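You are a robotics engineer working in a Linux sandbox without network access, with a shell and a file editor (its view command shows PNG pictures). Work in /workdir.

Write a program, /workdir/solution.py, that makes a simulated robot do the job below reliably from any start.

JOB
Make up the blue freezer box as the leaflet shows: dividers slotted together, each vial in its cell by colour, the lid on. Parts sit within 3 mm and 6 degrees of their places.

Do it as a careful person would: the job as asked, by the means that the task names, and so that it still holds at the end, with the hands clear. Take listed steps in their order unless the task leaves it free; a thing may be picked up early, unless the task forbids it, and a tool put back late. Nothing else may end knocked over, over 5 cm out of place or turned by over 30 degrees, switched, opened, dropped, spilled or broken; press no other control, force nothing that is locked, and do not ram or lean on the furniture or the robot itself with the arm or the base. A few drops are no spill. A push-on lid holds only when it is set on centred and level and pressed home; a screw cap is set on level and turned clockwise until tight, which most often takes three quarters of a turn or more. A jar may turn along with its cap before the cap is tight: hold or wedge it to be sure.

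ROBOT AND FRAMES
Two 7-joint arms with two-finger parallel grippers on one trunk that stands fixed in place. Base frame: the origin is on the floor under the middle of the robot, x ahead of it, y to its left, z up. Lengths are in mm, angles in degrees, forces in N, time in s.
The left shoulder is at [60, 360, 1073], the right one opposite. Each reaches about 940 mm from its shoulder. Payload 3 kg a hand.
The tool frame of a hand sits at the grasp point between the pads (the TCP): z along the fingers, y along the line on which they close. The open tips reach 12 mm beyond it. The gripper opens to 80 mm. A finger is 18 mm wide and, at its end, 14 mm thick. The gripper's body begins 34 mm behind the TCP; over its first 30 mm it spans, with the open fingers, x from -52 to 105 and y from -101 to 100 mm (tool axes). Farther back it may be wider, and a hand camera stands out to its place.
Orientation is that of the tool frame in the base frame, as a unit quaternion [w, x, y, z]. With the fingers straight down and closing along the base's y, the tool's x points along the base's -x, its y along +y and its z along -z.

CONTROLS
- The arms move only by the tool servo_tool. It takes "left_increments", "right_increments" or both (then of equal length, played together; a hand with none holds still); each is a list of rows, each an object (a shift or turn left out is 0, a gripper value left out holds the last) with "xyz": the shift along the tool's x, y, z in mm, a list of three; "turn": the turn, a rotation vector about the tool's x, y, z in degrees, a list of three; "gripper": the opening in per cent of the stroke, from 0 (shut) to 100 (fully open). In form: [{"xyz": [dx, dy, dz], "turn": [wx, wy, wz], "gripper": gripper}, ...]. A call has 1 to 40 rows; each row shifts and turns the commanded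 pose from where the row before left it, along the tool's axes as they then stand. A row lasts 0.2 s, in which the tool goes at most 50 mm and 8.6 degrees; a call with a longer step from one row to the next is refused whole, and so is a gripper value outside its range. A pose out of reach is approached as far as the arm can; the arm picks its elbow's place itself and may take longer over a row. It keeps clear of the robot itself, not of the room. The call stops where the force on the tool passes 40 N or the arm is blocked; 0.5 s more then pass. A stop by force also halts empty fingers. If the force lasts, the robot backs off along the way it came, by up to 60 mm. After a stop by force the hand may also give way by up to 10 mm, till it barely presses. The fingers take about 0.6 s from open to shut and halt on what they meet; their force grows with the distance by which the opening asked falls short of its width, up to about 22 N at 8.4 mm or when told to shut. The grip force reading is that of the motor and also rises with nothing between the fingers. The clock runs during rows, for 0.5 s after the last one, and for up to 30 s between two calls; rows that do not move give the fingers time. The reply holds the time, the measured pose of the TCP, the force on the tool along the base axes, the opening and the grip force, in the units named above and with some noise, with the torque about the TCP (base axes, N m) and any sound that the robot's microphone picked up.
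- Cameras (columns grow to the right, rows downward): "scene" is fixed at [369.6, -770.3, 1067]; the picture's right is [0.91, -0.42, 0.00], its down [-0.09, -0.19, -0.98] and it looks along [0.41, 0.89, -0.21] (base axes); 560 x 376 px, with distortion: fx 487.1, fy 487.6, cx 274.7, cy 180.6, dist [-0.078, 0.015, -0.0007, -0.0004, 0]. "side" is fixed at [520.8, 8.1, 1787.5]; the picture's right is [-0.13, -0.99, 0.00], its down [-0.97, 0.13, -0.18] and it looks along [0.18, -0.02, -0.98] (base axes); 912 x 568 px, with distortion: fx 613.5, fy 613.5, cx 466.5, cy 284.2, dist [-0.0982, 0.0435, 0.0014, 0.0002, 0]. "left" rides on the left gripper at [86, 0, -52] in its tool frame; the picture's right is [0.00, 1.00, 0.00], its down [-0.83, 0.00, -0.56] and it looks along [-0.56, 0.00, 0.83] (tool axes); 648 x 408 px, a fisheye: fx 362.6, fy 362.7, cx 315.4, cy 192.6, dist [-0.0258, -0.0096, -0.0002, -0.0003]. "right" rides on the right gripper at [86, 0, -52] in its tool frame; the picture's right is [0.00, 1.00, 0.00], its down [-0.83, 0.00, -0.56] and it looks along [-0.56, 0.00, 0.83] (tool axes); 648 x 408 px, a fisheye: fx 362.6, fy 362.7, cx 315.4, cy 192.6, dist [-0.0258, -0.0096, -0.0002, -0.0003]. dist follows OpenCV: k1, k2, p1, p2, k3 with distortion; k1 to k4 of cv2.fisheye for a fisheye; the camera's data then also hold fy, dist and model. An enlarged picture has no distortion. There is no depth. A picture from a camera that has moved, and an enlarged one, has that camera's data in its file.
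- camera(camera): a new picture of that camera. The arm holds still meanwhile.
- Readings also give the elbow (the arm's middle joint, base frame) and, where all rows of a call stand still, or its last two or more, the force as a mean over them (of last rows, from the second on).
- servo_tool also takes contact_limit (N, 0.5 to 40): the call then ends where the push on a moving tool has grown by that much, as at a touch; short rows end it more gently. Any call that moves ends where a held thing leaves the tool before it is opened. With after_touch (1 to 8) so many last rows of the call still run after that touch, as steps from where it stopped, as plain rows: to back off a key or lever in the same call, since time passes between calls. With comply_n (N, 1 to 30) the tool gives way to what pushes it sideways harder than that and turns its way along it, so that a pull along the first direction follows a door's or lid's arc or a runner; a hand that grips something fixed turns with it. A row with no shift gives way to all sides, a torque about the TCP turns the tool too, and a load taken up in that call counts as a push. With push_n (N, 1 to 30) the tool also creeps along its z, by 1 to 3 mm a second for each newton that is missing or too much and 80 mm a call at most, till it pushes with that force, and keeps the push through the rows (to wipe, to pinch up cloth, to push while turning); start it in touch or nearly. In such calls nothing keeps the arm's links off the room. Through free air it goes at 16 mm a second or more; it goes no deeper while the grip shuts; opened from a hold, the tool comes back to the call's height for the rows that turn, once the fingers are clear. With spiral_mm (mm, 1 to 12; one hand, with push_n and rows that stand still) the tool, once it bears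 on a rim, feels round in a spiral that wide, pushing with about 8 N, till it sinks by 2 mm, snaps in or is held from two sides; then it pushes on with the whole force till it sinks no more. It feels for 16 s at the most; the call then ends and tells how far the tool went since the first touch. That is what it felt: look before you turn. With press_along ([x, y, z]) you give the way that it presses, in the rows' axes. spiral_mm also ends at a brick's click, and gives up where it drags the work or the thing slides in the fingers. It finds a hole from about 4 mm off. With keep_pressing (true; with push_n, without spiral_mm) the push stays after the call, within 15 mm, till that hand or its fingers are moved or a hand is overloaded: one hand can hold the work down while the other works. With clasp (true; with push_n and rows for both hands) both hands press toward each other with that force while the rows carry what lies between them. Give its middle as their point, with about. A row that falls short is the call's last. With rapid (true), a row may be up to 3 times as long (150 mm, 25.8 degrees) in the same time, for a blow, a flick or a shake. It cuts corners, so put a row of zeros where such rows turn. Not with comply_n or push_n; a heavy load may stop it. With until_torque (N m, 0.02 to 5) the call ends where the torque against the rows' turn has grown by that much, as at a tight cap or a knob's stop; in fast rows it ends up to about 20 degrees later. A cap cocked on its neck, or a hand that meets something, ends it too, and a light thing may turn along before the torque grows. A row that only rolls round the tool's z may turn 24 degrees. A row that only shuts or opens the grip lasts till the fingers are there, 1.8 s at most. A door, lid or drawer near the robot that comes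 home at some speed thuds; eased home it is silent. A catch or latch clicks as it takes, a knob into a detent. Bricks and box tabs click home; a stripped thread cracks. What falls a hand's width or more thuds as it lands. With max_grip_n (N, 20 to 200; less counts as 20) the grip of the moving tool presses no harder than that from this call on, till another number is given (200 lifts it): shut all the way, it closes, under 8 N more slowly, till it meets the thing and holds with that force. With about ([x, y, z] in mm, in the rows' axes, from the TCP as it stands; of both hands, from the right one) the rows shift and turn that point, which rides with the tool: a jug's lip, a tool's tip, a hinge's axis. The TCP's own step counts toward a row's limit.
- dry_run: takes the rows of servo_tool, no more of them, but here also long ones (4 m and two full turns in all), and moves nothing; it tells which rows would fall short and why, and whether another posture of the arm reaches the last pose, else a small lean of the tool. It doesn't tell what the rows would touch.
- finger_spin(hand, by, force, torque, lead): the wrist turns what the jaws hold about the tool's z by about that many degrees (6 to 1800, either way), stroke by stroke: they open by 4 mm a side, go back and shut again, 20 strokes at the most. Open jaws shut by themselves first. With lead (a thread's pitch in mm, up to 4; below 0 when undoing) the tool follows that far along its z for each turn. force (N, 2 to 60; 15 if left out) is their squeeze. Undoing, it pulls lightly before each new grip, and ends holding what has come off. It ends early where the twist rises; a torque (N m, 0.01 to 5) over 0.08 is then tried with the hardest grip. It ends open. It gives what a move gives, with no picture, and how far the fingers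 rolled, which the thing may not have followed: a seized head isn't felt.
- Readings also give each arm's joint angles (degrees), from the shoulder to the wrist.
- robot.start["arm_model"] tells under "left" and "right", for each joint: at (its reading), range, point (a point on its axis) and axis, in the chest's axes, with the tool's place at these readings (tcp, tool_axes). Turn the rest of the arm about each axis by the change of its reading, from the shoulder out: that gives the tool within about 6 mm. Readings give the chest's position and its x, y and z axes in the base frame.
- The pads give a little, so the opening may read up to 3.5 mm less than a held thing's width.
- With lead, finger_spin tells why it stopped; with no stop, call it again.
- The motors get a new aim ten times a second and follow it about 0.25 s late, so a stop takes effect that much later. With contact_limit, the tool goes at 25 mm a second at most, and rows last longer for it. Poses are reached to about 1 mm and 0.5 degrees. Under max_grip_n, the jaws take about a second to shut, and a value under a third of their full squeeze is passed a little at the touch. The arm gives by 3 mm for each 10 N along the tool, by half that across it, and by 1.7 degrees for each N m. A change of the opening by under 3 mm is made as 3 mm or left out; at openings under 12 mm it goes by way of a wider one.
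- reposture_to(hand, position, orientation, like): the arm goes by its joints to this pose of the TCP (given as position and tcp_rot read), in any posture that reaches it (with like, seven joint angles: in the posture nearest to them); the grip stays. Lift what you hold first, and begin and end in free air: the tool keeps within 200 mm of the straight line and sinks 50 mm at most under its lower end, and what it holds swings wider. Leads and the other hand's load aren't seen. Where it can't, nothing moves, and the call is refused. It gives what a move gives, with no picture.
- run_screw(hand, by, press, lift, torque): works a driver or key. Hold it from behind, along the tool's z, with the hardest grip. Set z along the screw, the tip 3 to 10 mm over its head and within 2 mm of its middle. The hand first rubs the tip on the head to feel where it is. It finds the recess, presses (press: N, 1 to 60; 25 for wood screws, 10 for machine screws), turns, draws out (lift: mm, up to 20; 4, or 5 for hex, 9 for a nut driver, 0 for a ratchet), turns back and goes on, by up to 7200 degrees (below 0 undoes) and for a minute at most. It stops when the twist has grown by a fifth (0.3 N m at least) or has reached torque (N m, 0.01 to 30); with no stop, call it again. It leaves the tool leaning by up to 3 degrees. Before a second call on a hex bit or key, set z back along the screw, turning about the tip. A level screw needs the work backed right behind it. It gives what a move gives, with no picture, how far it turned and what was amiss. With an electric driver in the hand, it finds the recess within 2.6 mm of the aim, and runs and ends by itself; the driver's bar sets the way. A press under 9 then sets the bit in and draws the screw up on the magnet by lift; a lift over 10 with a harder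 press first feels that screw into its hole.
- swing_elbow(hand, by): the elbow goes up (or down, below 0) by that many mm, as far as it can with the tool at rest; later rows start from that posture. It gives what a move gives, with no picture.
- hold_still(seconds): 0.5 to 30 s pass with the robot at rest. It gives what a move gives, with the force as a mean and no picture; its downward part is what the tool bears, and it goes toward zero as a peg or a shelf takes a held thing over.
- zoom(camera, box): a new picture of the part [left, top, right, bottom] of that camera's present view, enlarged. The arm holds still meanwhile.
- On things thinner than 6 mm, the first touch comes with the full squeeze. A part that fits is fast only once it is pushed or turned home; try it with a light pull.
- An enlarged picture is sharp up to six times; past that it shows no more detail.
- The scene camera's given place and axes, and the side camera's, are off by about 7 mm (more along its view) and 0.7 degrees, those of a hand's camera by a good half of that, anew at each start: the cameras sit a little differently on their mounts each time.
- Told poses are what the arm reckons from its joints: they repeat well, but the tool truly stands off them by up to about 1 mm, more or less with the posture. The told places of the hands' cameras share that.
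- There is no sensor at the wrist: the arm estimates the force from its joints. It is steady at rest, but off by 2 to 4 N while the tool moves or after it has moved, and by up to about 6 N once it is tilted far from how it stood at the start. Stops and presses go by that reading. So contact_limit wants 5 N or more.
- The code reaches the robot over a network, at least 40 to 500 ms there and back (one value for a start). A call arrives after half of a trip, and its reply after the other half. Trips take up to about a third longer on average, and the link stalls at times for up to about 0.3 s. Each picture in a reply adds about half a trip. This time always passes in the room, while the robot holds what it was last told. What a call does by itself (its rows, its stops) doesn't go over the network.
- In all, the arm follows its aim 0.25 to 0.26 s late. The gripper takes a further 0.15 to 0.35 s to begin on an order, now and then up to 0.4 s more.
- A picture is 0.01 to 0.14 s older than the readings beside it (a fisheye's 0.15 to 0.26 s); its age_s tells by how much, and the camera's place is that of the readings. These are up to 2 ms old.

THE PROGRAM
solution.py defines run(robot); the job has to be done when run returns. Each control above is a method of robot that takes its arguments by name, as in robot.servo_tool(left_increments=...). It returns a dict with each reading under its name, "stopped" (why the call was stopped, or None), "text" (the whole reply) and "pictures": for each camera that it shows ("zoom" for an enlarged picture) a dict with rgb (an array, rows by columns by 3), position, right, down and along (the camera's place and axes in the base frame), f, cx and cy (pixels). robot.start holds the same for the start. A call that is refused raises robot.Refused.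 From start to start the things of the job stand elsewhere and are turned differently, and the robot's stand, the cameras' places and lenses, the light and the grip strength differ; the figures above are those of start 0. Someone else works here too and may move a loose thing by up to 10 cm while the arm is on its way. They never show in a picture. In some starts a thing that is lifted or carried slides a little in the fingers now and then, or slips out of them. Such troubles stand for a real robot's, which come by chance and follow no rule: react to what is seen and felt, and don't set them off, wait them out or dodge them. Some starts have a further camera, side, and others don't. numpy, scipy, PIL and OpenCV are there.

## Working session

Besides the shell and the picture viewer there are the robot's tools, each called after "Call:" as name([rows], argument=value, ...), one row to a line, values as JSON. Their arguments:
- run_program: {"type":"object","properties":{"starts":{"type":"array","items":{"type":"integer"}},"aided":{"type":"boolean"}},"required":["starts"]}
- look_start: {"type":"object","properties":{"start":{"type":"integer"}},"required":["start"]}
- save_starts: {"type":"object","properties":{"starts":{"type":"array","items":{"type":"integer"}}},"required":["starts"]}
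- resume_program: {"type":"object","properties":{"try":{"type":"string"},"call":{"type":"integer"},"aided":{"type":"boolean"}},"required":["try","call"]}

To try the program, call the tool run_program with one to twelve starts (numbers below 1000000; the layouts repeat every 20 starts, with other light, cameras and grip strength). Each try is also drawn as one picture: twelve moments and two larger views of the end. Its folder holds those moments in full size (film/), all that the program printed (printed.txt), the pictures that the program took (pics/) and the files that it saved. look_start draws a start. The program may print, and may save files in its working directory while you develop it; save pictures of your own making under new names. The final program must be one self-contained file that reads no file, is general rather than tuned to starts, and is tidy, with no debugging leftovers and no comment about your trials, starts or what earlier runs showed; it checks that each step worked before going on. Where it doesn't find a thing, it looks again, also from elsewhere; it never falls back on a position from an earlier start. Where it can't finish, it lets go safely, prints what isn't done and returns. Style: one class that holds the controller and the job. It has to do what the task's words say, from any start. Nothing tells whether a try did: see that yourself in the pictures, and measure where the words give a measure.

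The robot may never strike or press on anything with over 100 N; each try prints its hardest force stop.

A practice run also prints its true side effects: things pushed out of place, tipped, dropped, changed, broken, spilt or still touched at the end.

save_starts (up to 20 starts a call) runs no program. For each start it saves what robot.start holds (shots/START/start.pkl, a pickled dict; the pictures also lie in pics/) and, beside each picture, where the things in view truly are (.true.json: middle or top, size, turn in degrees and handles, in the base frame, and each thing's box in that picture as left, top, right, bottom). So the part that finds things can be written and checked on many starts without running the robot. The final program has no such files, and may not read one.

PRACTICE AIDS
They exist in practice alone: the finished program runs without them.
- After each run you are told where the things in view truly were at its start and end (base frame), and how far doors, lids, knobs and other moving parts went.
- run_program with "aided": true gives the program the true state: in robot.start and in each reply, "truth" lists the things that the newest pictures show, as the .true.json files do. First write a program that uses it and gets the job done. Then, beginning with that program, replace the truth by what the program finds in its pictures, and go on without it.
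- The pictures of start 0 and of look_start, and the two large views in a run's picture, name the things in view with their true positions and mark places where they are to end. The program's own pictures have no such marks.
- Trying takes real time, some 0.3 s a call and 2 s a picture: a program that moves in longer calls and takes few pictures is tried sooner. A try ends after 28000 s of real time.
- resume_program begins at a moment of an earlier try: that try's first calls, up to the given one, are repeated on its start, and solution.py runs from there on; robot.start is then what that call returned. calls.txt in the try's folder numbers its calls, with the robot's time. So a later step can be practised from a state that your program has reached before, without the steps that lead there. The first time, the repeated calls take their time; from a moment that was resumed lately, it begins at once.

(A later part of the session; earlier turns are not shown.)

```bash
cd /workdir && sed -n 1,420p src/b_job.py
```

```text
# ---------------------------------------------------------------- the job

SEATS = (
    [thing("long divider", frame((0, y, 0))) for y in (PITCH / 2, -PITCH / 2)]
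    + [thing("short divider", frame((x, 0, 0), (0, 0, 90)))
       for x in PITCH * np.array([0.5, -0.5, 1.5, -1.5])]
    + [thing("vial", frame((PITCH * x, PITCH * y, 0)), PATTERN[x, y])
       for x, y in sorted(PATTERN, key=lambda cell: -cell[1])]
    + [thing("lid", frame((0, 0, BOX_SHOULDER)), "blue")])

# For each kind of part: the tool's height over the bench while it is carried, and how well it must
# show in a picture. Then heights over its seat: where it is first lined up, where it enters
# something narrow, from where it may be planned to slide home by itself, and from where it does so.
HANDLING = {kind: SimpleNamespace(**dict(zip(
    ("carry", "shows", "hover", "entries", "drop", "guided"), row))) for kind, *row in (
        ("long divider", 140, 0.5, 54, (30,), 18, 17),
        ("short divider", 140, 0.5, 64, (40, 30), 18, 17),
        ("vial", 170, 0.4, 82, (40,), 6, 14),
        ("lid", 180, 0.35, 66, (14,), 0, 5.5))}
TRAVEL_HEIGHT = 190.0
FULL_STRETCH = 714.0
MARGIN = 1.5
TIGHT_MARGIN = -1.0
STEPS_PER_SEAT = 16
JIGGLES = ((0, 0, 1.5), (0, 0, -1.5), (0, 2, 0), (0, -2, 0), (2, 0, 0), (-2, 0, 0))

# Where the hands may meet, in front of the box and over the bench, and how a part may be turned there.
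MEETING_PLACES = ((100, 160), (100, 220), (160, 200), (240, 250))
STANCES = np.array([frame(turn=turn) for turn in Rotation.random(800, 0).as_rotvec(degrees=True)])


class FreezerBoxJob:
    def __init__(self, robot):
        self.robot = robot
        self.readings = robot.start
        chest = np.eye(4)
        chest[:3, :3] = np.array(robot.start["chest axes"]).T
        chest[:3, 3] = robot.start["chest position"]
        self.arms = {hand: make_arm(robot.start["arm_model"][hand], chest) for hand in HANDS}
        self.lenses = {hand: make_view(robot.start["pictures"][hand]) for hand in HANDS}
        self.mounts = {hand: np.eye(4) for hand in HANDS}
        self.offsets = {hand: np.zeros(3) for hand in HANDS}
        self.aims = {hand: self.tool(hand) for hand in HANDS}
        self.loads = {}
        self.at_rest = True
        self.berth = 35.0
        self.margin = MARGIN
        self.bench = min(self.tool(hand)[2, 3] for hand in HANDS) - 315
        self.box = None
        self.things = []
        self.doubts = []
        self.misses = []

    # ------------------------------------------------------------ what is known

    def tool(self, hand):
        w, x, y, z = self.readings[f"{hand}_tcp_rot"]
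        return frame(self.readings[f"{hand}_position"] + self.offsets[hand],
                     Rotation.from_quat([x, y, z, w]).as_rotvec(degrees=True))

    def joints(self, hand):
        return np.array(self.readings[f"{hand}_joint angles"], float)

    def opening(self, hand):
        return float(self.readings[f"{hand}_grip_width"])

    def shoulder(self, hand):
        return moved(self.arms[hand].chest, self.arms[hand].points[0])

    def heading_to(self, hand, point):
        way = point - self.shoulder(hand)
        return math.degrees(math.atan2(way[1], way[0]))

    def obstacles(self, *apart):
        """The things that stand about, without what the hands carry."""
        return without(self.things, *apart, *(load.part for load in self.loads.values()))

    def of_kind(self, *kinds):
        return [item for item in self.things if item.kind in kinds]

    def sits(self, part, seat):
        off = inv(self.box.pose @ seat.pose) @ part.pose
        return (name_of(part) == name_of(seat) and lean_of(off) < 5.5
                and norm(moved(off, part.shape.middle) - part.shape.middle) < 3
                and (part.kind == "vial" or abs(off[1, 0]) < 0.07))

    def seated(self):
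        return [part for part in self.obstacles() if any(self.sits(part, seat) for seat in SEATS)]

    def loose(self, seat):
        return [part for part in self.obstacles(*self.seated()) if name_of(part) == name_of(seat)]

    def is_filled(self, seat):
        return any(self.sits(part, seat) for part in self.obstacles() if part.kind == seat.kind)

    def open_seats(self):
        return [seat for seat in SEATS if not self.is_filled(seat)]

    def is_missing(self, kind):
        return len(self.of_kind(kind)) < sum(seat.kind == kind for seat in SEATS)

    def forget(self, part):
        self.things = without(self.things, part)
        self.doubt(middle_of(part))

    def doubt(self, point):
        """Notes a place on the bench that has to be looked at before the work goes on."""
        if all(norm((point - place)[:2]) > 40 for place in self.doubts):
            self.doubts.append(np.r_[point[:2], self.bench + 25])

    def shift_box(self, pose):
        for part in self.seated():
            part.pose = level(pose) @ inv(self.box.pose) @ part.pose
        self.box.pose = level(pose)

    # ------------------------------------------------------------ motion

    def command(self, control, **arguments):
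        """Makes one call that gives readings, and tells why it stopped, if it did."""
        self.readings = getattr(self.robot, control)(**arguments)
        self.at_rest = control == "hold_still"
        stopped = self.readings["stopped"]
        if stopped and self.loads:
            self.readings = self.robot.hold_still(seconds=0.7)
        elif "meet the other arm" in self.readings["text"]:
            self.berth = min(self.berth + 15, 95)
        for hand, load in list(self.loads.items()):
            load.part.pose = self.tool(hand) @ inv(load.grasp)
            if self.opening(hand) < load.least:
                del self.loads[hand]
                self.aims[hand] = self.tool(hand)
                if not self.loads:
                    self.forget(load.part)
                    raise RuntimeError(f"the {name_of(load.part)} slipped from the fingers")
        return stopped

    def miss(self, hand, goal):
        return norm(self.tool(hand)[:3, 3] - goal[:3, 3])

    def follow(self, hand, path, **limits):
        """Takes the tool through the poses, one in each row, and tells why it stopped short."""
        for first in range(0, len(path), 40):
            poses = [self.aims[hand]] + path[first:first + 40]
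            rows = [{"xyz": step[:3, 3].tolist(), "turn": turn_of(step).tolist()}
                    for step in (inv(a) @ b for a, b in zip(poses, poses[1:]))]
            stopped = self.command("servo_tool", **{f"{hand}_increments": rows}, **limits)
            if stopped or self.miss(hand, poses[-1]) > 4:
                self.aims[hand] = self.tool(hand)
                return stopped
            self.aims[hand] = poses[-1]
        return None

    def servo(self, hand, goal, step, **limits):
        """Moves the tool straight toward the goal, in rows of that many mm."""
        way = inv(self.aims[hand]) @ goal
        count = 1 + int(max(norm(way[:3, 3]) / step, norm(turn_of(way)) / 6))
        return self.follow(hand, [self.aims[hand] @ share_of(way, (row + 1) / count)
                                  for row in range(count)], **limits)

    def move(self, hand, goal, step=20.0):
        """Moves the tool straight to the goal through free air."""
        for _ in range(2):
            if norm(goal - self.aims[hand]) > 0.01 and self.servo(hand, goal, step):
                raise RuntimeError(f"the {hand} hand was stopped on its way")
        if self.miss(hand, goal) > 4:
            raise RuntimeError(f"the {hand} hand fell short")

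    def glide(self, hand, goal, joints):
        """Takes the hand gently along the way that evenly turning joints give."""
        arm, start = self.arms[hand], self.joints(hand)
        error = inv(forward(arm, start)[0]) @ self.aims[hand]

        def path(count):
            return [forward(arm, start + share * (joints - start))[0] @ share_of(error, 1 - share)
                    for share in np.linspace(0, 1, count + 1)]

        rough = path(10)
        pace = max(max(norm(step[:3, 3]) / 20, norm(turn_of(step)) / 6)
                   for step in (inv(a) @ b for a, b in zip(rough, rough[1:])))
        if self.follow(hand, path(1 + int(10 * pace))[1:-1] + [goal]):
            raise RuntimeError(f"the {hand} hand was stopped on its way")
        self.move(hand, goal)

    def take_posture(self, hand, goal, joints):
        if hand in self.loads:
            return self.glide(hand, goal, joints)
        x, y, z, w = Rotation.from_matrix(goal[:3, :3]).as_quat().tolist()
        try:
            stopped = self.command("reposture_to", hand=hand, orientation=[w, x, y, z],
                                   position=(goal[:3, 3] - self.offsets[hand]).tolist(),
                                   like=joints.tolist())
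        except self.robot.Refused:
            return self.glide(hand, goal, joints)
        self.aims[hand] = self.tool(hand) if stopped else goal
        if stopped:
            raise RuntimeError(f"the {hand} hand was stopped on its way")

    def press(self, hand, force, shift=(0, 0, 0)):
        """Bears straight down with that force, while the tool goes along the shift."""
        axes, count = self.tool(hand)[:3, :3], 8 + int(norm(shift) / 7)
        rows = [{}] * 4 + [{"xyz": (shift @ axes / count).tolist()}] * count
        self.command("servo_tool", **{f"{hand}_increments": rows}, push_n=force,
                     press_along=(-axes[2]).tolist())
        self.aims[hand] = self.tool(hand)

    def set_fingers(self, hand, opening):
        row = {"gripper": float(np.clip(100 * opening / STROKE, 0, 100))}
        self.command("servo_tool", **{f"{hand}_increments": [row, {}]})

    def clear_fingers(self, hand):
        """Opens an empty hand wide, out of its camera's way."""
        if self.opening(hand) < STROKE - 5:
            self.rise(hand)
            self.set_fingers(hand, STROKE)

    def lift(self, hand, height, step):
        """Takes the tool straight up to that height."""
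        self.move(hand, raised(self.aims[hand], height - self.aims[hand][2, 3]), step)

    def overhead(self, hand, pose):
        load = self.loads.get(hand)
        height = HANDLING[load.part.kind].carry if load else TRAVEL_HEIGHT
        return raised(pose, max(0.0, self.bench + height - pose[2, 3]))

    def rise(self, hand):
        above = self.overhead(hand, self.aims[hand])
        if self.miss(hand, above) > 20:
            self.move(hand, above, step=20 if hand in self.loads else 35)

    def rest_pose(self, hand):
        """Where the hand is out of the way. With a load it stays low and well over the bench."""
        x, y, _ = self.shoulder(hand)
        if hand in self.loads:
            here = self.aims[hand]
            for turn, ahead in itertools.product((0, 40, -40), (-30, -100)):
                place = self.box.pose[:3, 3] + (ahead, math.copysign(390, y), 0)
                pose = self.overhead(hand, frame(place, (0, 0, turn)) @ frame(-here[:3, 3]) @ here)
                if self.free_posture(hand, pose) is not None:
                    return pose
        return frame((x + 370, 1.15 * y, self.bench + 330)) @ FINGERS_DOWN

    def balls(self, hand, joints):
        centres, radii = arm_balls(self.arms[hand], joints)
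        if hand in self.loads:
            load = self.loads[hand]
            part = forward(self.arms[hand], joints)[0] @ inv(load.grasp)
            centres = np.vstack([centres, moved(part, load.part.shape.corners)])
            radii = np.r_[radii, np.full(8, 5.0)]
        return centres, radii

    def way_through(self, hand, route):
        """The arm's way through these poses, with evenly turning joints; or None.

        It tells the least room to the things, and whether it crowds the other arm.
        """
        postures = [inverse(self.arms[hand], pose) for pose in route]
        if any(joints is None for joints in postures):
            return None
        swept = [self.balls(hand, joints)
                 for start, end in zip([self.joints(hand)] + postures, postures)
                 for joints in np.linspace(start, end, 4 + int(np.abs(end - start).max() / 6))]
        other = self.balls(OTHER[hand], self.joints(OTHER[hand]))
        gaps = [gap_between(balls, other) for balls in swept]
        return SimpleNamespace(
            legs=list(zip(route, postures)), crowds=min(gaps) < min(25, gaps[0] - 2),
            room=min(clearance(centres, self.obstacles(), self.bench, radii, enough=20)
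                     for centres, radii in swept[1:]))

    def swing(self, hand, goal, make_way=True):
        """Takes the hand by its joints to a pose in free air, round what is in the way."""
        here, stays = self.aims[hand], OTHER[hand] in self.loads or not make_way
        routes = ([goal], [raised(here, 50), raised(goal, 50), goal],
                  [raised(here, 110), raised(goal, 110), goal], [self.rest_pose(hand), goal])
        ways = []
        for way in filter(None, (self.way_through(hand, route) for route in routes)):
            ways += [way] if way.room >= 5 else []
            if way.room >= 20 and not (stays and way.crowds):
                break
        if not ways:
            raise RuntimeError(f"the {hand} hand has no free way")
        way = min(ways, key=lambda way: (stays and way.crowds, -way.room))
        if way.crowds and make_way:
            self.park(OTHER[hand], make_way=False)
        for pose, joints in way.legs:
            self.take_posture(hand, pose, joints)

    def travel(self, hand, goal):
        """Goes up, over and down to the goal."""
        self.rise(hand)
        self.swing(hand, self.overhead(hand, goal))
        self.move(hand, goal)

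    def make_room(self, hand, tools):
        """Parks the other arm if it is in the way of these poses."""
        other = self.balls(OTHER[hand], self.joints(OTHER[hand]))
        postures = [inverse(self.arms[hand], tool) for tool in tools]
        if any(joints is not None and gap_between(self.balls(hand, joints), other) < 20
               for joints in postures):
            self.park(OTHER[hand])

    def park(self, hand, make_way=True):
        if norm(self.aims[hand] - self.rest_pose(hand)) > 5:
            self.rise(hand)
            self.swing(hand, self.rest_pose(hand), make_way)

    # ------------------------------------------------------------ looking

    def look(self, hand, centre=None, radius=None):
        """A picture from the hand's camera: all of it, or enlarged round a point."""
        if not self.at_rest:
            self.command("hold_still", seconds=0.5)
        camera = self.tool(hand) @ CAMERA
        if radius is None:
            picture = self.robot.camera(camera=hand)["pictures"][hand]
        else:
            lens = self.lenses[hand]
            lens.pose = camera @ self.mounts[hand]
            half = max(40.0, lens.focal[0] * math.atan(radius / norm(centre - camera[:3, 3])))
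            half = np.minimum(half, lens.size / 2 - 1)
            middle = project(lens, centre).clip(half, lens.size - 1 - half)
            window = np.r_[middle - half, middle + half].astype(int).tolist()
            picture = self.robot.zoom(camera=hand, box=window)["pictures"]["zoom"]
        view = make_view(picture)
        view.camera, view.told = camera, frame(self.offsets[hand]) @ view.told
        view.pose = remounted(view, self.mounts[hand])
        view.hands = [(self.tool(side), hand_solids(self.opening(side))) for side in HANDS]
        return view

    def look_at_part(self, hand, part):
        return self.look(hand, middle_of(part), 30 + norm(part.shape.corners[0]))

    def free_posture(self, hand, tool):
        """Joint angles for a pose in free air, or None."""
        if stretch(self.arms[hand], tool) > FULL_STRETCH - 8:
            return None
        joints = inverse(self.arms[hand], tool)
        if joints is not None:
            centres, radii = arm_balls(self.arms[hand], joints)
            if clearance(centres, self.obstacles(), self.bench, radii, enough=30) >= 25:
                return joints
        return None

    def vantages(self, hand, target, distance, slants, turn, count, rolls=(0,)):
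        """Poses from which the hand sees the target from sides as different as may be."""
        headings = self.heading_to(hand, target) + np.linspace(-turn, turn, 9)
        options = [tool for tool in (aiming(target, distance, *angles)
                                     for angles in itertools.product(headings, slants, rolls))
                   if tool[2, 3] > self.bench + TRAVEL_HEIGHT - 20
                   and self.free_posture(hand, tool) is not None]
        chosen = options[:1]
        while len(chosen) < min(count, len(options)):
            chosen.append(max(options, key=lambda tool: min(
                norm((tool - other)[:3, :3] * [[1], [1], [2]]) for other in chosen)))
        return sorted(chosen, key=lambda tool: inverse(self.arms[hand], tool)[6])

    def look_round(self, target, distance=330, radius=None):
        """Pictures of a place from several sides, by the nearer free hand."""
        hand = min(HANDS, key=lambda side: (side in self.loads, norm(target - self.shoulder(side))))
        self.clear_fingers(hand)
        views = []
        for tool in self.vantages(hand, target, distance, (15, 28, 42), 70, 4):
            self.travel(hand, tool)
            views.append(self.look(hand, target, radius))
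        return views

    def overview(self, target, slant):
        """A wide picture of a place from each hand."""
        for hand, side in zip(HANDS, (1, -1)):
            self.clear_fingers(hand)
            self.travel(hand, aiming(target + (0, 90 * side, 0), 540, -20 * side, slant))
        return [self.look(hand) for hand in HANDS]

    # ------------------------------------------------------------ finding things

    def best_fit(self, views, kind, guesses, spread, least, colour=None):
        """The best fit from these guesses, or None if none shows well enough."""
        others = [item for item in self.things if item.kind != kind or kind in PARTS]
        items = [thing(kind, pose, colour) for pose in guesses]
        return max((item for item in items if fit(views, item, others, spread) > least),
                   key=lambda item: item.share, default=None)

    def shows(self, views, part, spread):
        """Fits a part to the views anew, and tells whether it is there."""
        if part.kind == "vial":
            spread = np.r_[spread[:5], 0.01]
        return (fit(views, part, self.things, spread) > HANDLING[part.kind].shows
                and (part.colour is None or tinted(views, part, without(self.things, part))))

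    def covered(self, views, item):
        point, others = middle_of(item)[None], without(self.things, item)
        return sum(inside(view, project(view, point))[0] and not hidden(view, point, others)[0]
                   and norm(point - view.pose[:3, 3]) < 450 for view in views) >= 2

    def is_printed(self, point):
        """Whether a point lies on the leaflet or behind it."""
        places = [moved(inv(leaflet.pose), point) for leaflet in self.of_kind("leaflet")]
        return any(abs(x) < 230 and z < (14 if point[2] > self.bench + 25 else 3)
                   for x, _, z in places)

    def find_box(self, views):
        guesses = [frame(spot.point - (0, 0, 20), (0, 0, long_way(spot) % 180 - 180))
                   for spot in distinct(spots(views, "blue", (5000, 18000), 16))
                   if abs(spot.point[2] - self.bench) < 200 and not self.is_printed(spot.point)]
        return self.best_fit(views, "box", guesses, (20, 20, 20, 0.5, 0.5, 12), 0.3)

    def sight_box(self, hand):
        """Views of the box from all round, each with the box's pose as it shows there."""
        sightings, centre = [], middle_of(self.box)
        for tool in self.vantages(hand, centre, 270, (8, 30, 52), 100, 6, (-25, 25)):
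            self.travel(hand, tool)
            view, seen = self.look(hand, centre, 92), thing("box", self.box.pose)
            fit([view], seen, [], (22, 22, 16, 1.5, 1.5, 5))
            if fit([view], seen, [], (3, 3, 3, 1.5, 1.5, 1)) > 0.65:
                sightings.append((view, seen.pose))
        if len(sightings) < 3:
            raise RuntimeError(f"the {hand} camera does not show the box well")
        return sightings
```

```bash
cd /workdir && sed -n 420,800p src/b_job.py
```

```text
    def calibrate(self):
        """Finds how the cameras truly sit on the hands, from pictures of the box."""
        self.box.pose, self.mounts, offsets = calibration(
            {hand: self.sight_box(hand) for hand in HANDS}, self.box.pose)
        self.bench = self.box.pose[2, 3] - BOX_FLOOR
        for hand in HANDS:
            self.offsets[hand] += offsets[hand]
            self.aims[hand] = frame(offsets[hand]) @ self.aims[hand]

    def find_leaflet(self, views):
        standing = frame((*self.box.pose[:2, 3] + (225, 0), self.bench + 134), (0, 0, -90))
        guesses = face_guesses(views, (210, 148.5), whiteness, standing @ frame(turn=(61, 0, 0)),
                               (130, 300, 0, 50, 0, 0), 1)
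        return self.best_fit(views, "leaflet", guesses, (15, 8, 15, 3, 3, 2), 0.5)

    def find_board(self, views, kind, place):
        start = frame((*place[:2], self.bench + BOARD_TOP), (0, 0, -90))
        guesses = face_guesses(views, SHAPES[kind].solids[0, 1, :2], warmth, start,
                               (160, 170, 0, 70, 0, 0), 3)
        return self.best_fit(views, kind, [raised(pose, -BOARD_TOP) for pose in guesses],
                             (12, 12, 0.3, 0.1, 0.1, 6), 0.45)

    def find_layout(self):
        """Finds the box and the leaflet, looking from elsewhere while one is missing."""
        ahead = (self.shoulder("left") + self.shoulder("right"))[:2] / 2 + (640, 30)
        for shift in np.array([(0, 0), (100, 0), (0, 150), (0, -180), (-100, 0)]):
            self.box = self.find_box(self.overview(np.r_[ahead + shift, self.bench], 38))
            if self.box:
                self.things, self.bench = [self.box], self.box.pose[2, 3] - BOX_FLOOR
                views = self.overview(self.box.pose[:3, 3] + np.r_[(130, 0) - shift / 3, 40], 45)
                leaflet = self.find_leaflet(views)
                if leaflet:
                    self.things.append(leaflet)
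                    return views
        raise LookupError("the box and the leaflet are not both to be seen")

    def survey_board(self, kind, side):
        """Finds a board on that side of the box, and takes stock of the parts there."""
        for x, y in ((-30, 235), (-30, 400), (-140, 235), (60, 235)):
            place = self.box.pose[:3, 3] + (x, side * y, 10)
            views = self.look_round(place)
            board = self.find_board(views, kind, place)
            if board:
                self.things.append(board)
                return self.take_stock(views, place)
        raise LookupError(f"the {kind} is not to be seen")

    def survey(self):
        """Finds the things, calibrates both cameras on the box and takes stock of the parts."""
        views = self.find_layout()
        self.calibrate()
        for hand, view in zip(HANDS, views):
            view.pose = remounted(view, self.mounts[hand])
        fit(views, self.of_kind("leaflet")[0], self.things, (10, 8, 10, 3, 3, 2))
        self.survey_board("divider board", 1)
        self.survey_board("vial board", -1)

    def has_room(self, part, slack=2):
        """Whether a part would be over the bench and outside of the known things."""
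        points = moved(part.pose, surface_points(part.shape.solids * (1, 0, 1), 8))
        return points[:, 2].min() > self.bench - 2 - slack and all(
            (distances(points, other) < 4).mean() < 0.4 if other.kind in PARTS
            else (distances(points, other) < -slack).mean() < 0.2 for other in self.things)

    def cuts_through(self, divider):
        points = moved(divider.pose, surface_points(divider.shape.solids * (1, 0, 1), 2))
        return sum((distances(points, other) < -0.6).sum() for other in self.of_kind(*DIVIDERS)) > 7

    def holders(self, kind):
        """The poses of this kind of divider in those holders that are vacant."""
        return [pose for board in self.of_kind("divider board") for name, x, y in HOLDERS
                if name == kind
                and self.has_room(thing(kind, pose := board.pose @ frame((x, y, BOARD_TOP))))]

    def find_held_dividers(self, views):
        """Finds the dividers that stand in the board's holders."""
        new = [thing(kind, pose) for kind in DIVIDERS for pose in self.holders(kind)]
        new = [item for item in new if self.covered(views, item)]
        self.things += new
        for divider in new:
            share = fit(views, divider, self.things, (3, 2.5, 0.5, 3, 0.5, 1.5))
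            if share < (0.45 if gleam(views, divider) > 1.5 else 0.65):
                self.things = without(self.things, divider)

    def find_stray_divider(self, views, kind, place):
        """Finds a divider that has left its holder, however it stands, leans or lies."""
        half = SHAPES[kind].solids[0, 1, 0], DIVIDER_HEIGHT / 2
        faces = [face for roll, sway in ((0, 70), (90, 20)) for face in face_guesses(
            views, half, brightness, frame((*place[:2], self.bench + 30), (roll, 0, 0)),
            (130, 130, 30, 90, 35, sway), 8)]
        guesses = [face @ frame(turn=(flip, 0, 0)) @ frame((0, 0, -half[1]))
                   for face in faces for flip in (90, -90)]
        homes = self.holders(kind) + [self.box.pose @ s.pose for s in SEATS if s.kind == kind]
        guesses += [pose @ frame((x, 0, z)) for x in (-10, 0, 10) for z in (2, 12)
                    for pose in homes if norm((pose[:3, 3] - place)[:2]) < 130]
        best, least = None, 0.74
        for item in (thing(kind, pose) for pose in guesses):
            if self.has_room(item, slack=4.5) and self.covered(views, item):
                fit(views, item, self.things, (5, 4, 5, 10, 5, 5))
                seen = sum(len(visible_edges(view, item, self.things)) for view in views)
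                misses = (distances(np.reshape(self.misses, (-1, 4, 4))[:, :3, 3], item) < 20).sum()
                rank = item.share + 0.03 * seen / len(item.shape.edges) - 0.03 * misses
                if rank > least and self.has_room(item) and not self.cuts_through(item):
                    best, least = item, rank
        self.things += [best] if best else []

    def fit_vial(self, views, cap):
        """The vial that a cap belongs to, whether it stands, leans or lies; or None."""
        middle = middle_of(cap)
        leaning = [frame(middle, (0, 0, heading)) @ frame(turn=(0, lean, 0))
                   @ frame(-cap.shape.middle)
                   for lean in (90, 60, 30) for heading in range(0, 360, 30)]
        guesses = [pose for pose in [cap.pose] + leaning if pose[2, 3] > self.bench - 10]
        standing = guesses[:1] if middle[2] - self.bench > 45 else []
        return (self.best_fit(views, "vial", standing, (3, 3, 3, 4, 4, 0.01), 0.55, cap.colour)
                or self.best_fit(views, "vial", guesses, (3, 3, 3, 18, 18, 0.01),
                                 HANDLING["vial"].shows, cap.colour))

    def find_vials(self, views):
        caps = [thing("vial", frame(spot.point - SHAPES["vial"].middle), colour)
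                for colour in sorted(set(PATTERN.values()))
                for spot in distinct(spots(views, colour, (90, 520), 4))
                if 0 < spot.point[2] - self.bench < 115 and not self.is_printed(spot.point)
                and all(norm(spot.point - middle_of(vial)) > 12 for vial in self.of_kind("vial"))]
        caps = [cap for cap in caps if self.covered(views, cap)]
        known, found = self.things, []
        for cap in sorted(caps, key=lambda item: -item.pose[2, 3]):
            caps = without(caps, cap)
            self.things = known + found + caps
            found += filter(None, [self.fit_vial(views, cap)])
        self.things = known
        for vial in sorted(found, key=lambda item: -item.share):
            if all(distances(middle_of(vial)[None], other) > 0 for other in self.of_kind("vial")):
                self.things.append(vial)

    def fit_lid(self, views, handle):
        """The lid under a handle, level or tilted; or None.

        The fewer views agree on the handle, the better the lid has to fit.
        """
        guesses = [frame(handle.point, (0, 0, long_way(handle))) @ frame(turn=(roll, pitch, 0))
                   @ frame(-SHAPES["lid"].middle)
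                   for roll in (0, -22, 22) for pitch in (0, -20, 20, -40, 40)]
        least = 0.8 - 0.1 * handle.rank
        return (self.best_fit(views, "lid", guesses[:1], (6, 4, 4, 1, 1, 10), least, "blue")
                or self.best_fit(views, "lid", guesses, (6, 4, 4, 12, 12, 10), least + 0.2, "blue"))

    def find_lid(self, views):
        known, self.things = self.things, without(self.things, *self.of_kind("lid"))
        lids = (self.fit_lid(views, spot) for spot in distinct(spots(views, "blue", (330, 1200), 5))
                if 45 < spot.point[2] - self.bench < 150 and not self.is_printed(spot.point))
        lid = next((lid for lid in lids if lid and self.covered(views, lid)), None)
        self.things = self.things + [lid] if lid else known

    def follow_box(self, views, elsewhere=()):
        """Finds the box anew, with its contents: where it was, or at a pose elsewhere."""
        seen = self.best_fit(views, "box", [self.box.pose, *elsewhere],
                             (4, 4, 0.3, 0.05, 0.05, 2.5), 0.4)
        if seen:
            self.shift_box(seen.pose)

    def take_stock(self, views, place):
        """Brings what is known of the things up to date with these views of a place."""
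        if self.covered(views, self.box):
            self.follow_box(views, [
                raised(box.pose, rise) for box in filter(None, [self.find_box(views)])
                if abs(rise := (self.box.pose - box.pose)[2, 3]) < 8])
        for board in self.of_kind("divider board", "vial board"):
            if self.covered(views, board):
                found = (self.best_fit(views, board.kind, [board.pose], (6, 6, 0.3, 0.1, 0.1, 3), 0.45)
                         or self.find_board(views, board.kind, board.pose[:3, 3]))
                board.pose = (found or board).pose
        for part in self.obstacles(*self.seated()):
            if (part.kind in PARTS and self.covered(views, part)
                    and not self.shows(views, part, (4, 4, 2, 2, 2, 3))):
                self.things = without(self.things, part)
        if any(map(self.is_missing, DIVIDERS)):
            self.find_held_dividers(views)
        for kind in filter(self.is_missing, DIVIDERS):
            self.find_stray_divider(views, kind, place)
        self.find_vials(views)
        if self.is_missing("lid") or self.loose(SEATS[-1]):
            self.find_lid(views)

    def inspect(self, place):
        self.take_stock(self.look_round(place), place)

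    def search(self, seat):
        """Looks round for a part: first where it belongs, then all over the bench."""
        places = [middle_of(item) for item in self.of_kind(
            "divider board" if seat.kind in DIVIDERS else "vial board", "box")]
        places += [np.r_[self.box.pose[:2, 3] + (x, y), self.bench + 25]
                   for x in (-130, 60) for y in (0, -220, 220, -440, 440)]
        for place in places:
            self.inspect(place)
            if self.loose(seat) or self.is_filled(seat):
                return
        raise LookupError(f"no {name_of(seat)} is to be seen")

    def look_at_box(self, height):
        """A close picture from each hand, shifted so that both show the box in the same place."""
        centre = moved(self.box.pose, (0, 0, height))
        views = [self.look(hand, centre, 88) for hand in HANDS]
        self.follow_box(views)
        sightings = [self.best_fit([view], "box", [self.box.pose], (1.2, 1.2, 1.2, 0.12, 0.12, 0.25),
                                   0.35) for view in views]
        if not any(seen and seen.share > 0.6 for seen in sightings):
            self.doubt(centre)
            raise RuntimeError("the box is not where it was")
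        for view, seen in zip(views, sightings):
            if seen:
                view.pose = self.box.pose @ inv(seen.pose) @ view.pose
        return views

    # ------------------------------------------------------------ planning

    def lifted(self, tool):
        return raised(tool, max(0.0, self.bench + TRAVEL_HEIGHT - tool[2, 3]))

    def strain(self, hand, tool):
        """A cost for stretching the arm, tilting the hand and turning its camera away."""
        reach = max(stretch(self.arms[hand], pose) for pose in (tool, self.lifted(tool)))
        turn = yaw_of(tool @ spin(90)) - 90 - self.heading_to(hand, tool[:3, 3])
        return (np.inf if reach > FULL_STRETCH else 0.1 * max(0.0, reach - 680)
                + (lean_of(tool @ FINGERS_DOWN) / 40) ** 2 + abs((turn + 180) % 360 - 180) / 200)

    def can_work_at(self, hand, part, tool, width):
        """Whether the hand and the arm get down to this pose from above."""
        if any(self.gap_over(part, raised(tool, lift), width, 0)[1] < self.margin - 0.5
               for lift in (12, 30, 60, 120)):
            return False
        postures = [inverse(self.arms[hand], pose) for pose in (tool, self.lifted(tool))]
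        if any(joints is None for joints in postures) or abs(postures[0] - postures[1])[6] > 90:
            return False
        return all(clearance(links_of(arm_balls(self.arms[hand], joints))[0], self.obstacles(part),
                             self.bench, LINK_RADIUS) > 5 for joints in postures)

    def gap_over(self, part, tool, width, drop):
        """How far over this pose the hand has to stay, the drop at most, and its room there.

        Fingers that open against something on both sides would wedge and lift it.
        """
        points, obstacles = hand_points(width, width + PLAY), self.obstacles(part)
        for gap in np.arange(0, drop + 1, 1.5):
            room = clearance(moved(raised(tool, gap), points), obstacles, self.bench, enough=6)
            if room >= 1.8 * MARGIN or room < gap - drop:
                break
        return gap, room

    def best_pose(self, hand, part, places, grasp, width, drop=0, limit=np.inf):
        """The cheapest pose of the tool that holds the part at one of these places.

        With it comes the gap by which the hand has to stay above it, the drop at most.
        """
        best = None
        tools = [place @ twin @ grasp for place in places for twin in twins_of(part.kind)]
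        for strain, tool in sorted(((self.strain(hand, tool), tool) for tool in tools),
                                   key=lambda pair: pair[0]):
            if strain >= limit:
                break
            gap, room = self.gap_over(part, tool, width, drop)
            cost = (strain + 0.1 * gap + 0.4 * (6 - room) + 3 * max(0.0, MARGIN - room)
                    + 4 * sum(is_near(tool, miss) for miss in self.misses))
            if (room >= self.margin and cost < limit
                    and self.can_work_at(hand, part, raised(tool, gap), width)):
                best, limit = SimpleNamespace(tool=tool, gap=gap, cost=cost), cost
        return best

    def plan_pick(self, hand, part, start, grasp, limit=np.inf):
        if part.kind == "vial":
            start = along(start[:3, 2], start[:3, 3])
        entry = grasp.pose @ grasp.askew @ frame((0, 0, -3 * grasp.pinch))
        pick = self.best_pose(hand, part, [start], entry, grasp.width, 0, limit - grasp.cost)
        return pick and SimpleNamespace(
            part=part, hand=hand, grasp=grasp, tool=pick.tool, start=pick.tool @ inv(entry),
            cost=grasp.cost + pick.cost, direct=False)

    def plan_move(self, part, start, goals, drop, limit=np.inf):
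        """The cheapest hand and grasp that take the part from the start to one of the goals."""
        best = None
        for grasp, hand in itertools.product(GRASPS[part.kind], HANDS):
            plan = self.plan_pick(hand, part, start, grasp, limit)
            put = plan and self.best_pose(hand, part, goals, grasp.pose, grasp.width, drop,
                                          limit - plan.cost)
            if put:
                best, limit = plan, plan.cost + put.cost
                best.cost, best.put = limit, put
        return best

    def free_places(self, part, stance, lanes=(0, -50, 50, -100, 100, -150, 150)):
        """Places along the front of the bench where the part, turned so, has room."""
        points = moved(stance, surface_points(part.shape.solids, 8))
        foot = np.r_[points.mean(0)[:2], points[:, 2].min()]
        shifts = [self.box.pose[:3, 3] + (x, y, -BOX_FLOOR) - foot
                  for x in (-112, -140) for y in lanes]
        return [frame(shift) @ stance for shift in shifts
                if clearance(points + shift, self.obstacles(part), -np.inf) >= 12]

    def places_aside(self, part):
        return self.free_places(part, level(part.pose), lanes=(-430, -500))

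    def stopovers(self, part, goal):
        """Free places from which the part can be taken to the goal."""
        stances = {"lid": [spin(90)], "vial": [np.eye(4)] + [
            spin(heading) @ frame(turn=(0, 90, 0)) for heading in (180, 135, 225, 90, 270)]}
        found = []
        for stance in stances.get(part.kind, []):
            found += itertools.islice(
                (place for place in self.free_places(part, stance)
                 if self.plan_move(part, place, [goal], HANDLING[part.kind].drop)), 2)
        return found

    def plan_meeting(self, giver, part, held, width, goal):
        """How the other hand can take a held divider over: its grasp and both tools' poses.

        A hand that can't set it in takes it low, so that it can hand the upper edge back.
        """
        taker, options = OTHER[giver], []
        for grasp in GRASPS[part.kind]:
            if not grasp.pinch and not turn_of(grasp.askew).any():
                put = self.best_pose(taker, part, [goal], grasp.pose, grasp.width,
                                     HANDLING[part.kind].drop)
                cost = grasp.cost + put.cost if put else 40 + grasp.pose[2, 3] / 10
                points = hand_points(grasp.width + PLAY)
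                for pose in (twin @ grasp.pose for twin in twins_of(part.kind)):
                    way = [inv(held) @ pose @ frame((0, 0, -back)) for back in (0, 25, 60)]
                    room = min(outside(moved(step, points), hand_solids(width + PLAY)).min()
                               for step in way)
                    if room > 7:
                        options.append((cost, pose, grasp))
        options = sorted(options, key=lambda option: option[0])[:8]
        middle = (self.shoulder("left")[1] + self.shoulder("right")[1]) / 2
        for (back, height), (_, pose, grasp) in itertools.product(MEETING_PLACES, options):
            centre = frame((self.box.pose[0, 3] - back, middle, self.bench + height))
            holds = {giver: held, taker: pose}
            ease = np.min([STANCES[:, :3, :3] @ holds[hand][:3, 2] @ (0.3, -side, -1)
                           for hand, side in zip(HANDS, (1, -1))], 0)
            for stance in STANCES[np.argsort(-ease)[:12]]:
                tools = {hand: centre @ stance @ holds[hand] for hand in HANDS}
                if self.can_meet(tools, taker):
                    return SimpleNamespace(tools=tools, pose=pose, grasp=grasp)
        return None

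    def can_meet(self, tools, taker):
        postures = {hand: self.free_posture(hand, tools[hand]) for hand in HANDS}
        waiting = self.free_posture(taker, tools[taker] @ frame((0, 0, -150)))
        if waiting is None or any(joints is None for joints in postures.values()):
            return False
        balls = [arm_balls(self.arms[hand], postures[hand]) for hand in HANDS]
        return abs(waiting - postures[taker]).max() < 60 and all(
            gap_between(links_of(one), other) > 15 for one, other in zip(balls, balls[::-1]))

    def plan_fetch(self, parts, goal):
        """How to pick one of the parts: for its seat, else for a stopover or the other hand."""
        best = None
        for part in parts:
            best = self.plan_move(part, part.pose, [goal], HANDLING[part.kind].drop,
                                  best.cost if best else np.inf) or best
        if best:
            best.direct = True
            return best
        for part in parts:
            picks = sorted(filter(None, (self.plan_pick(hand, part, part.pose, grasp)
                                         for grasp in GRASPS[part.kind] for hand in HANDS)),
                           key=lambda plan: plan.cost)
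            if part.kind in DIVIDERS:
                best = next((plan for plan in picks[:12] if self.plan_meeting(
                    plan.hand, part, plan.grasp.pose, plan.grasp.width, goal)), None)
            elif picks:
                best = self.plan_move(part, part.pose, self.stopovers(part, goal), 0)
            if best:
                break
        return best

    def drag_shifts(self, part, axis):
        """The shifts along which a part can slide freely, first those that end most in the open.

        A vial would roll away sideways, so it goes only about along its axis.
        """
        body = moved(raised(part.pose, 3), surface_points(part.shape.solids * (1, 0, 1), 5))
```

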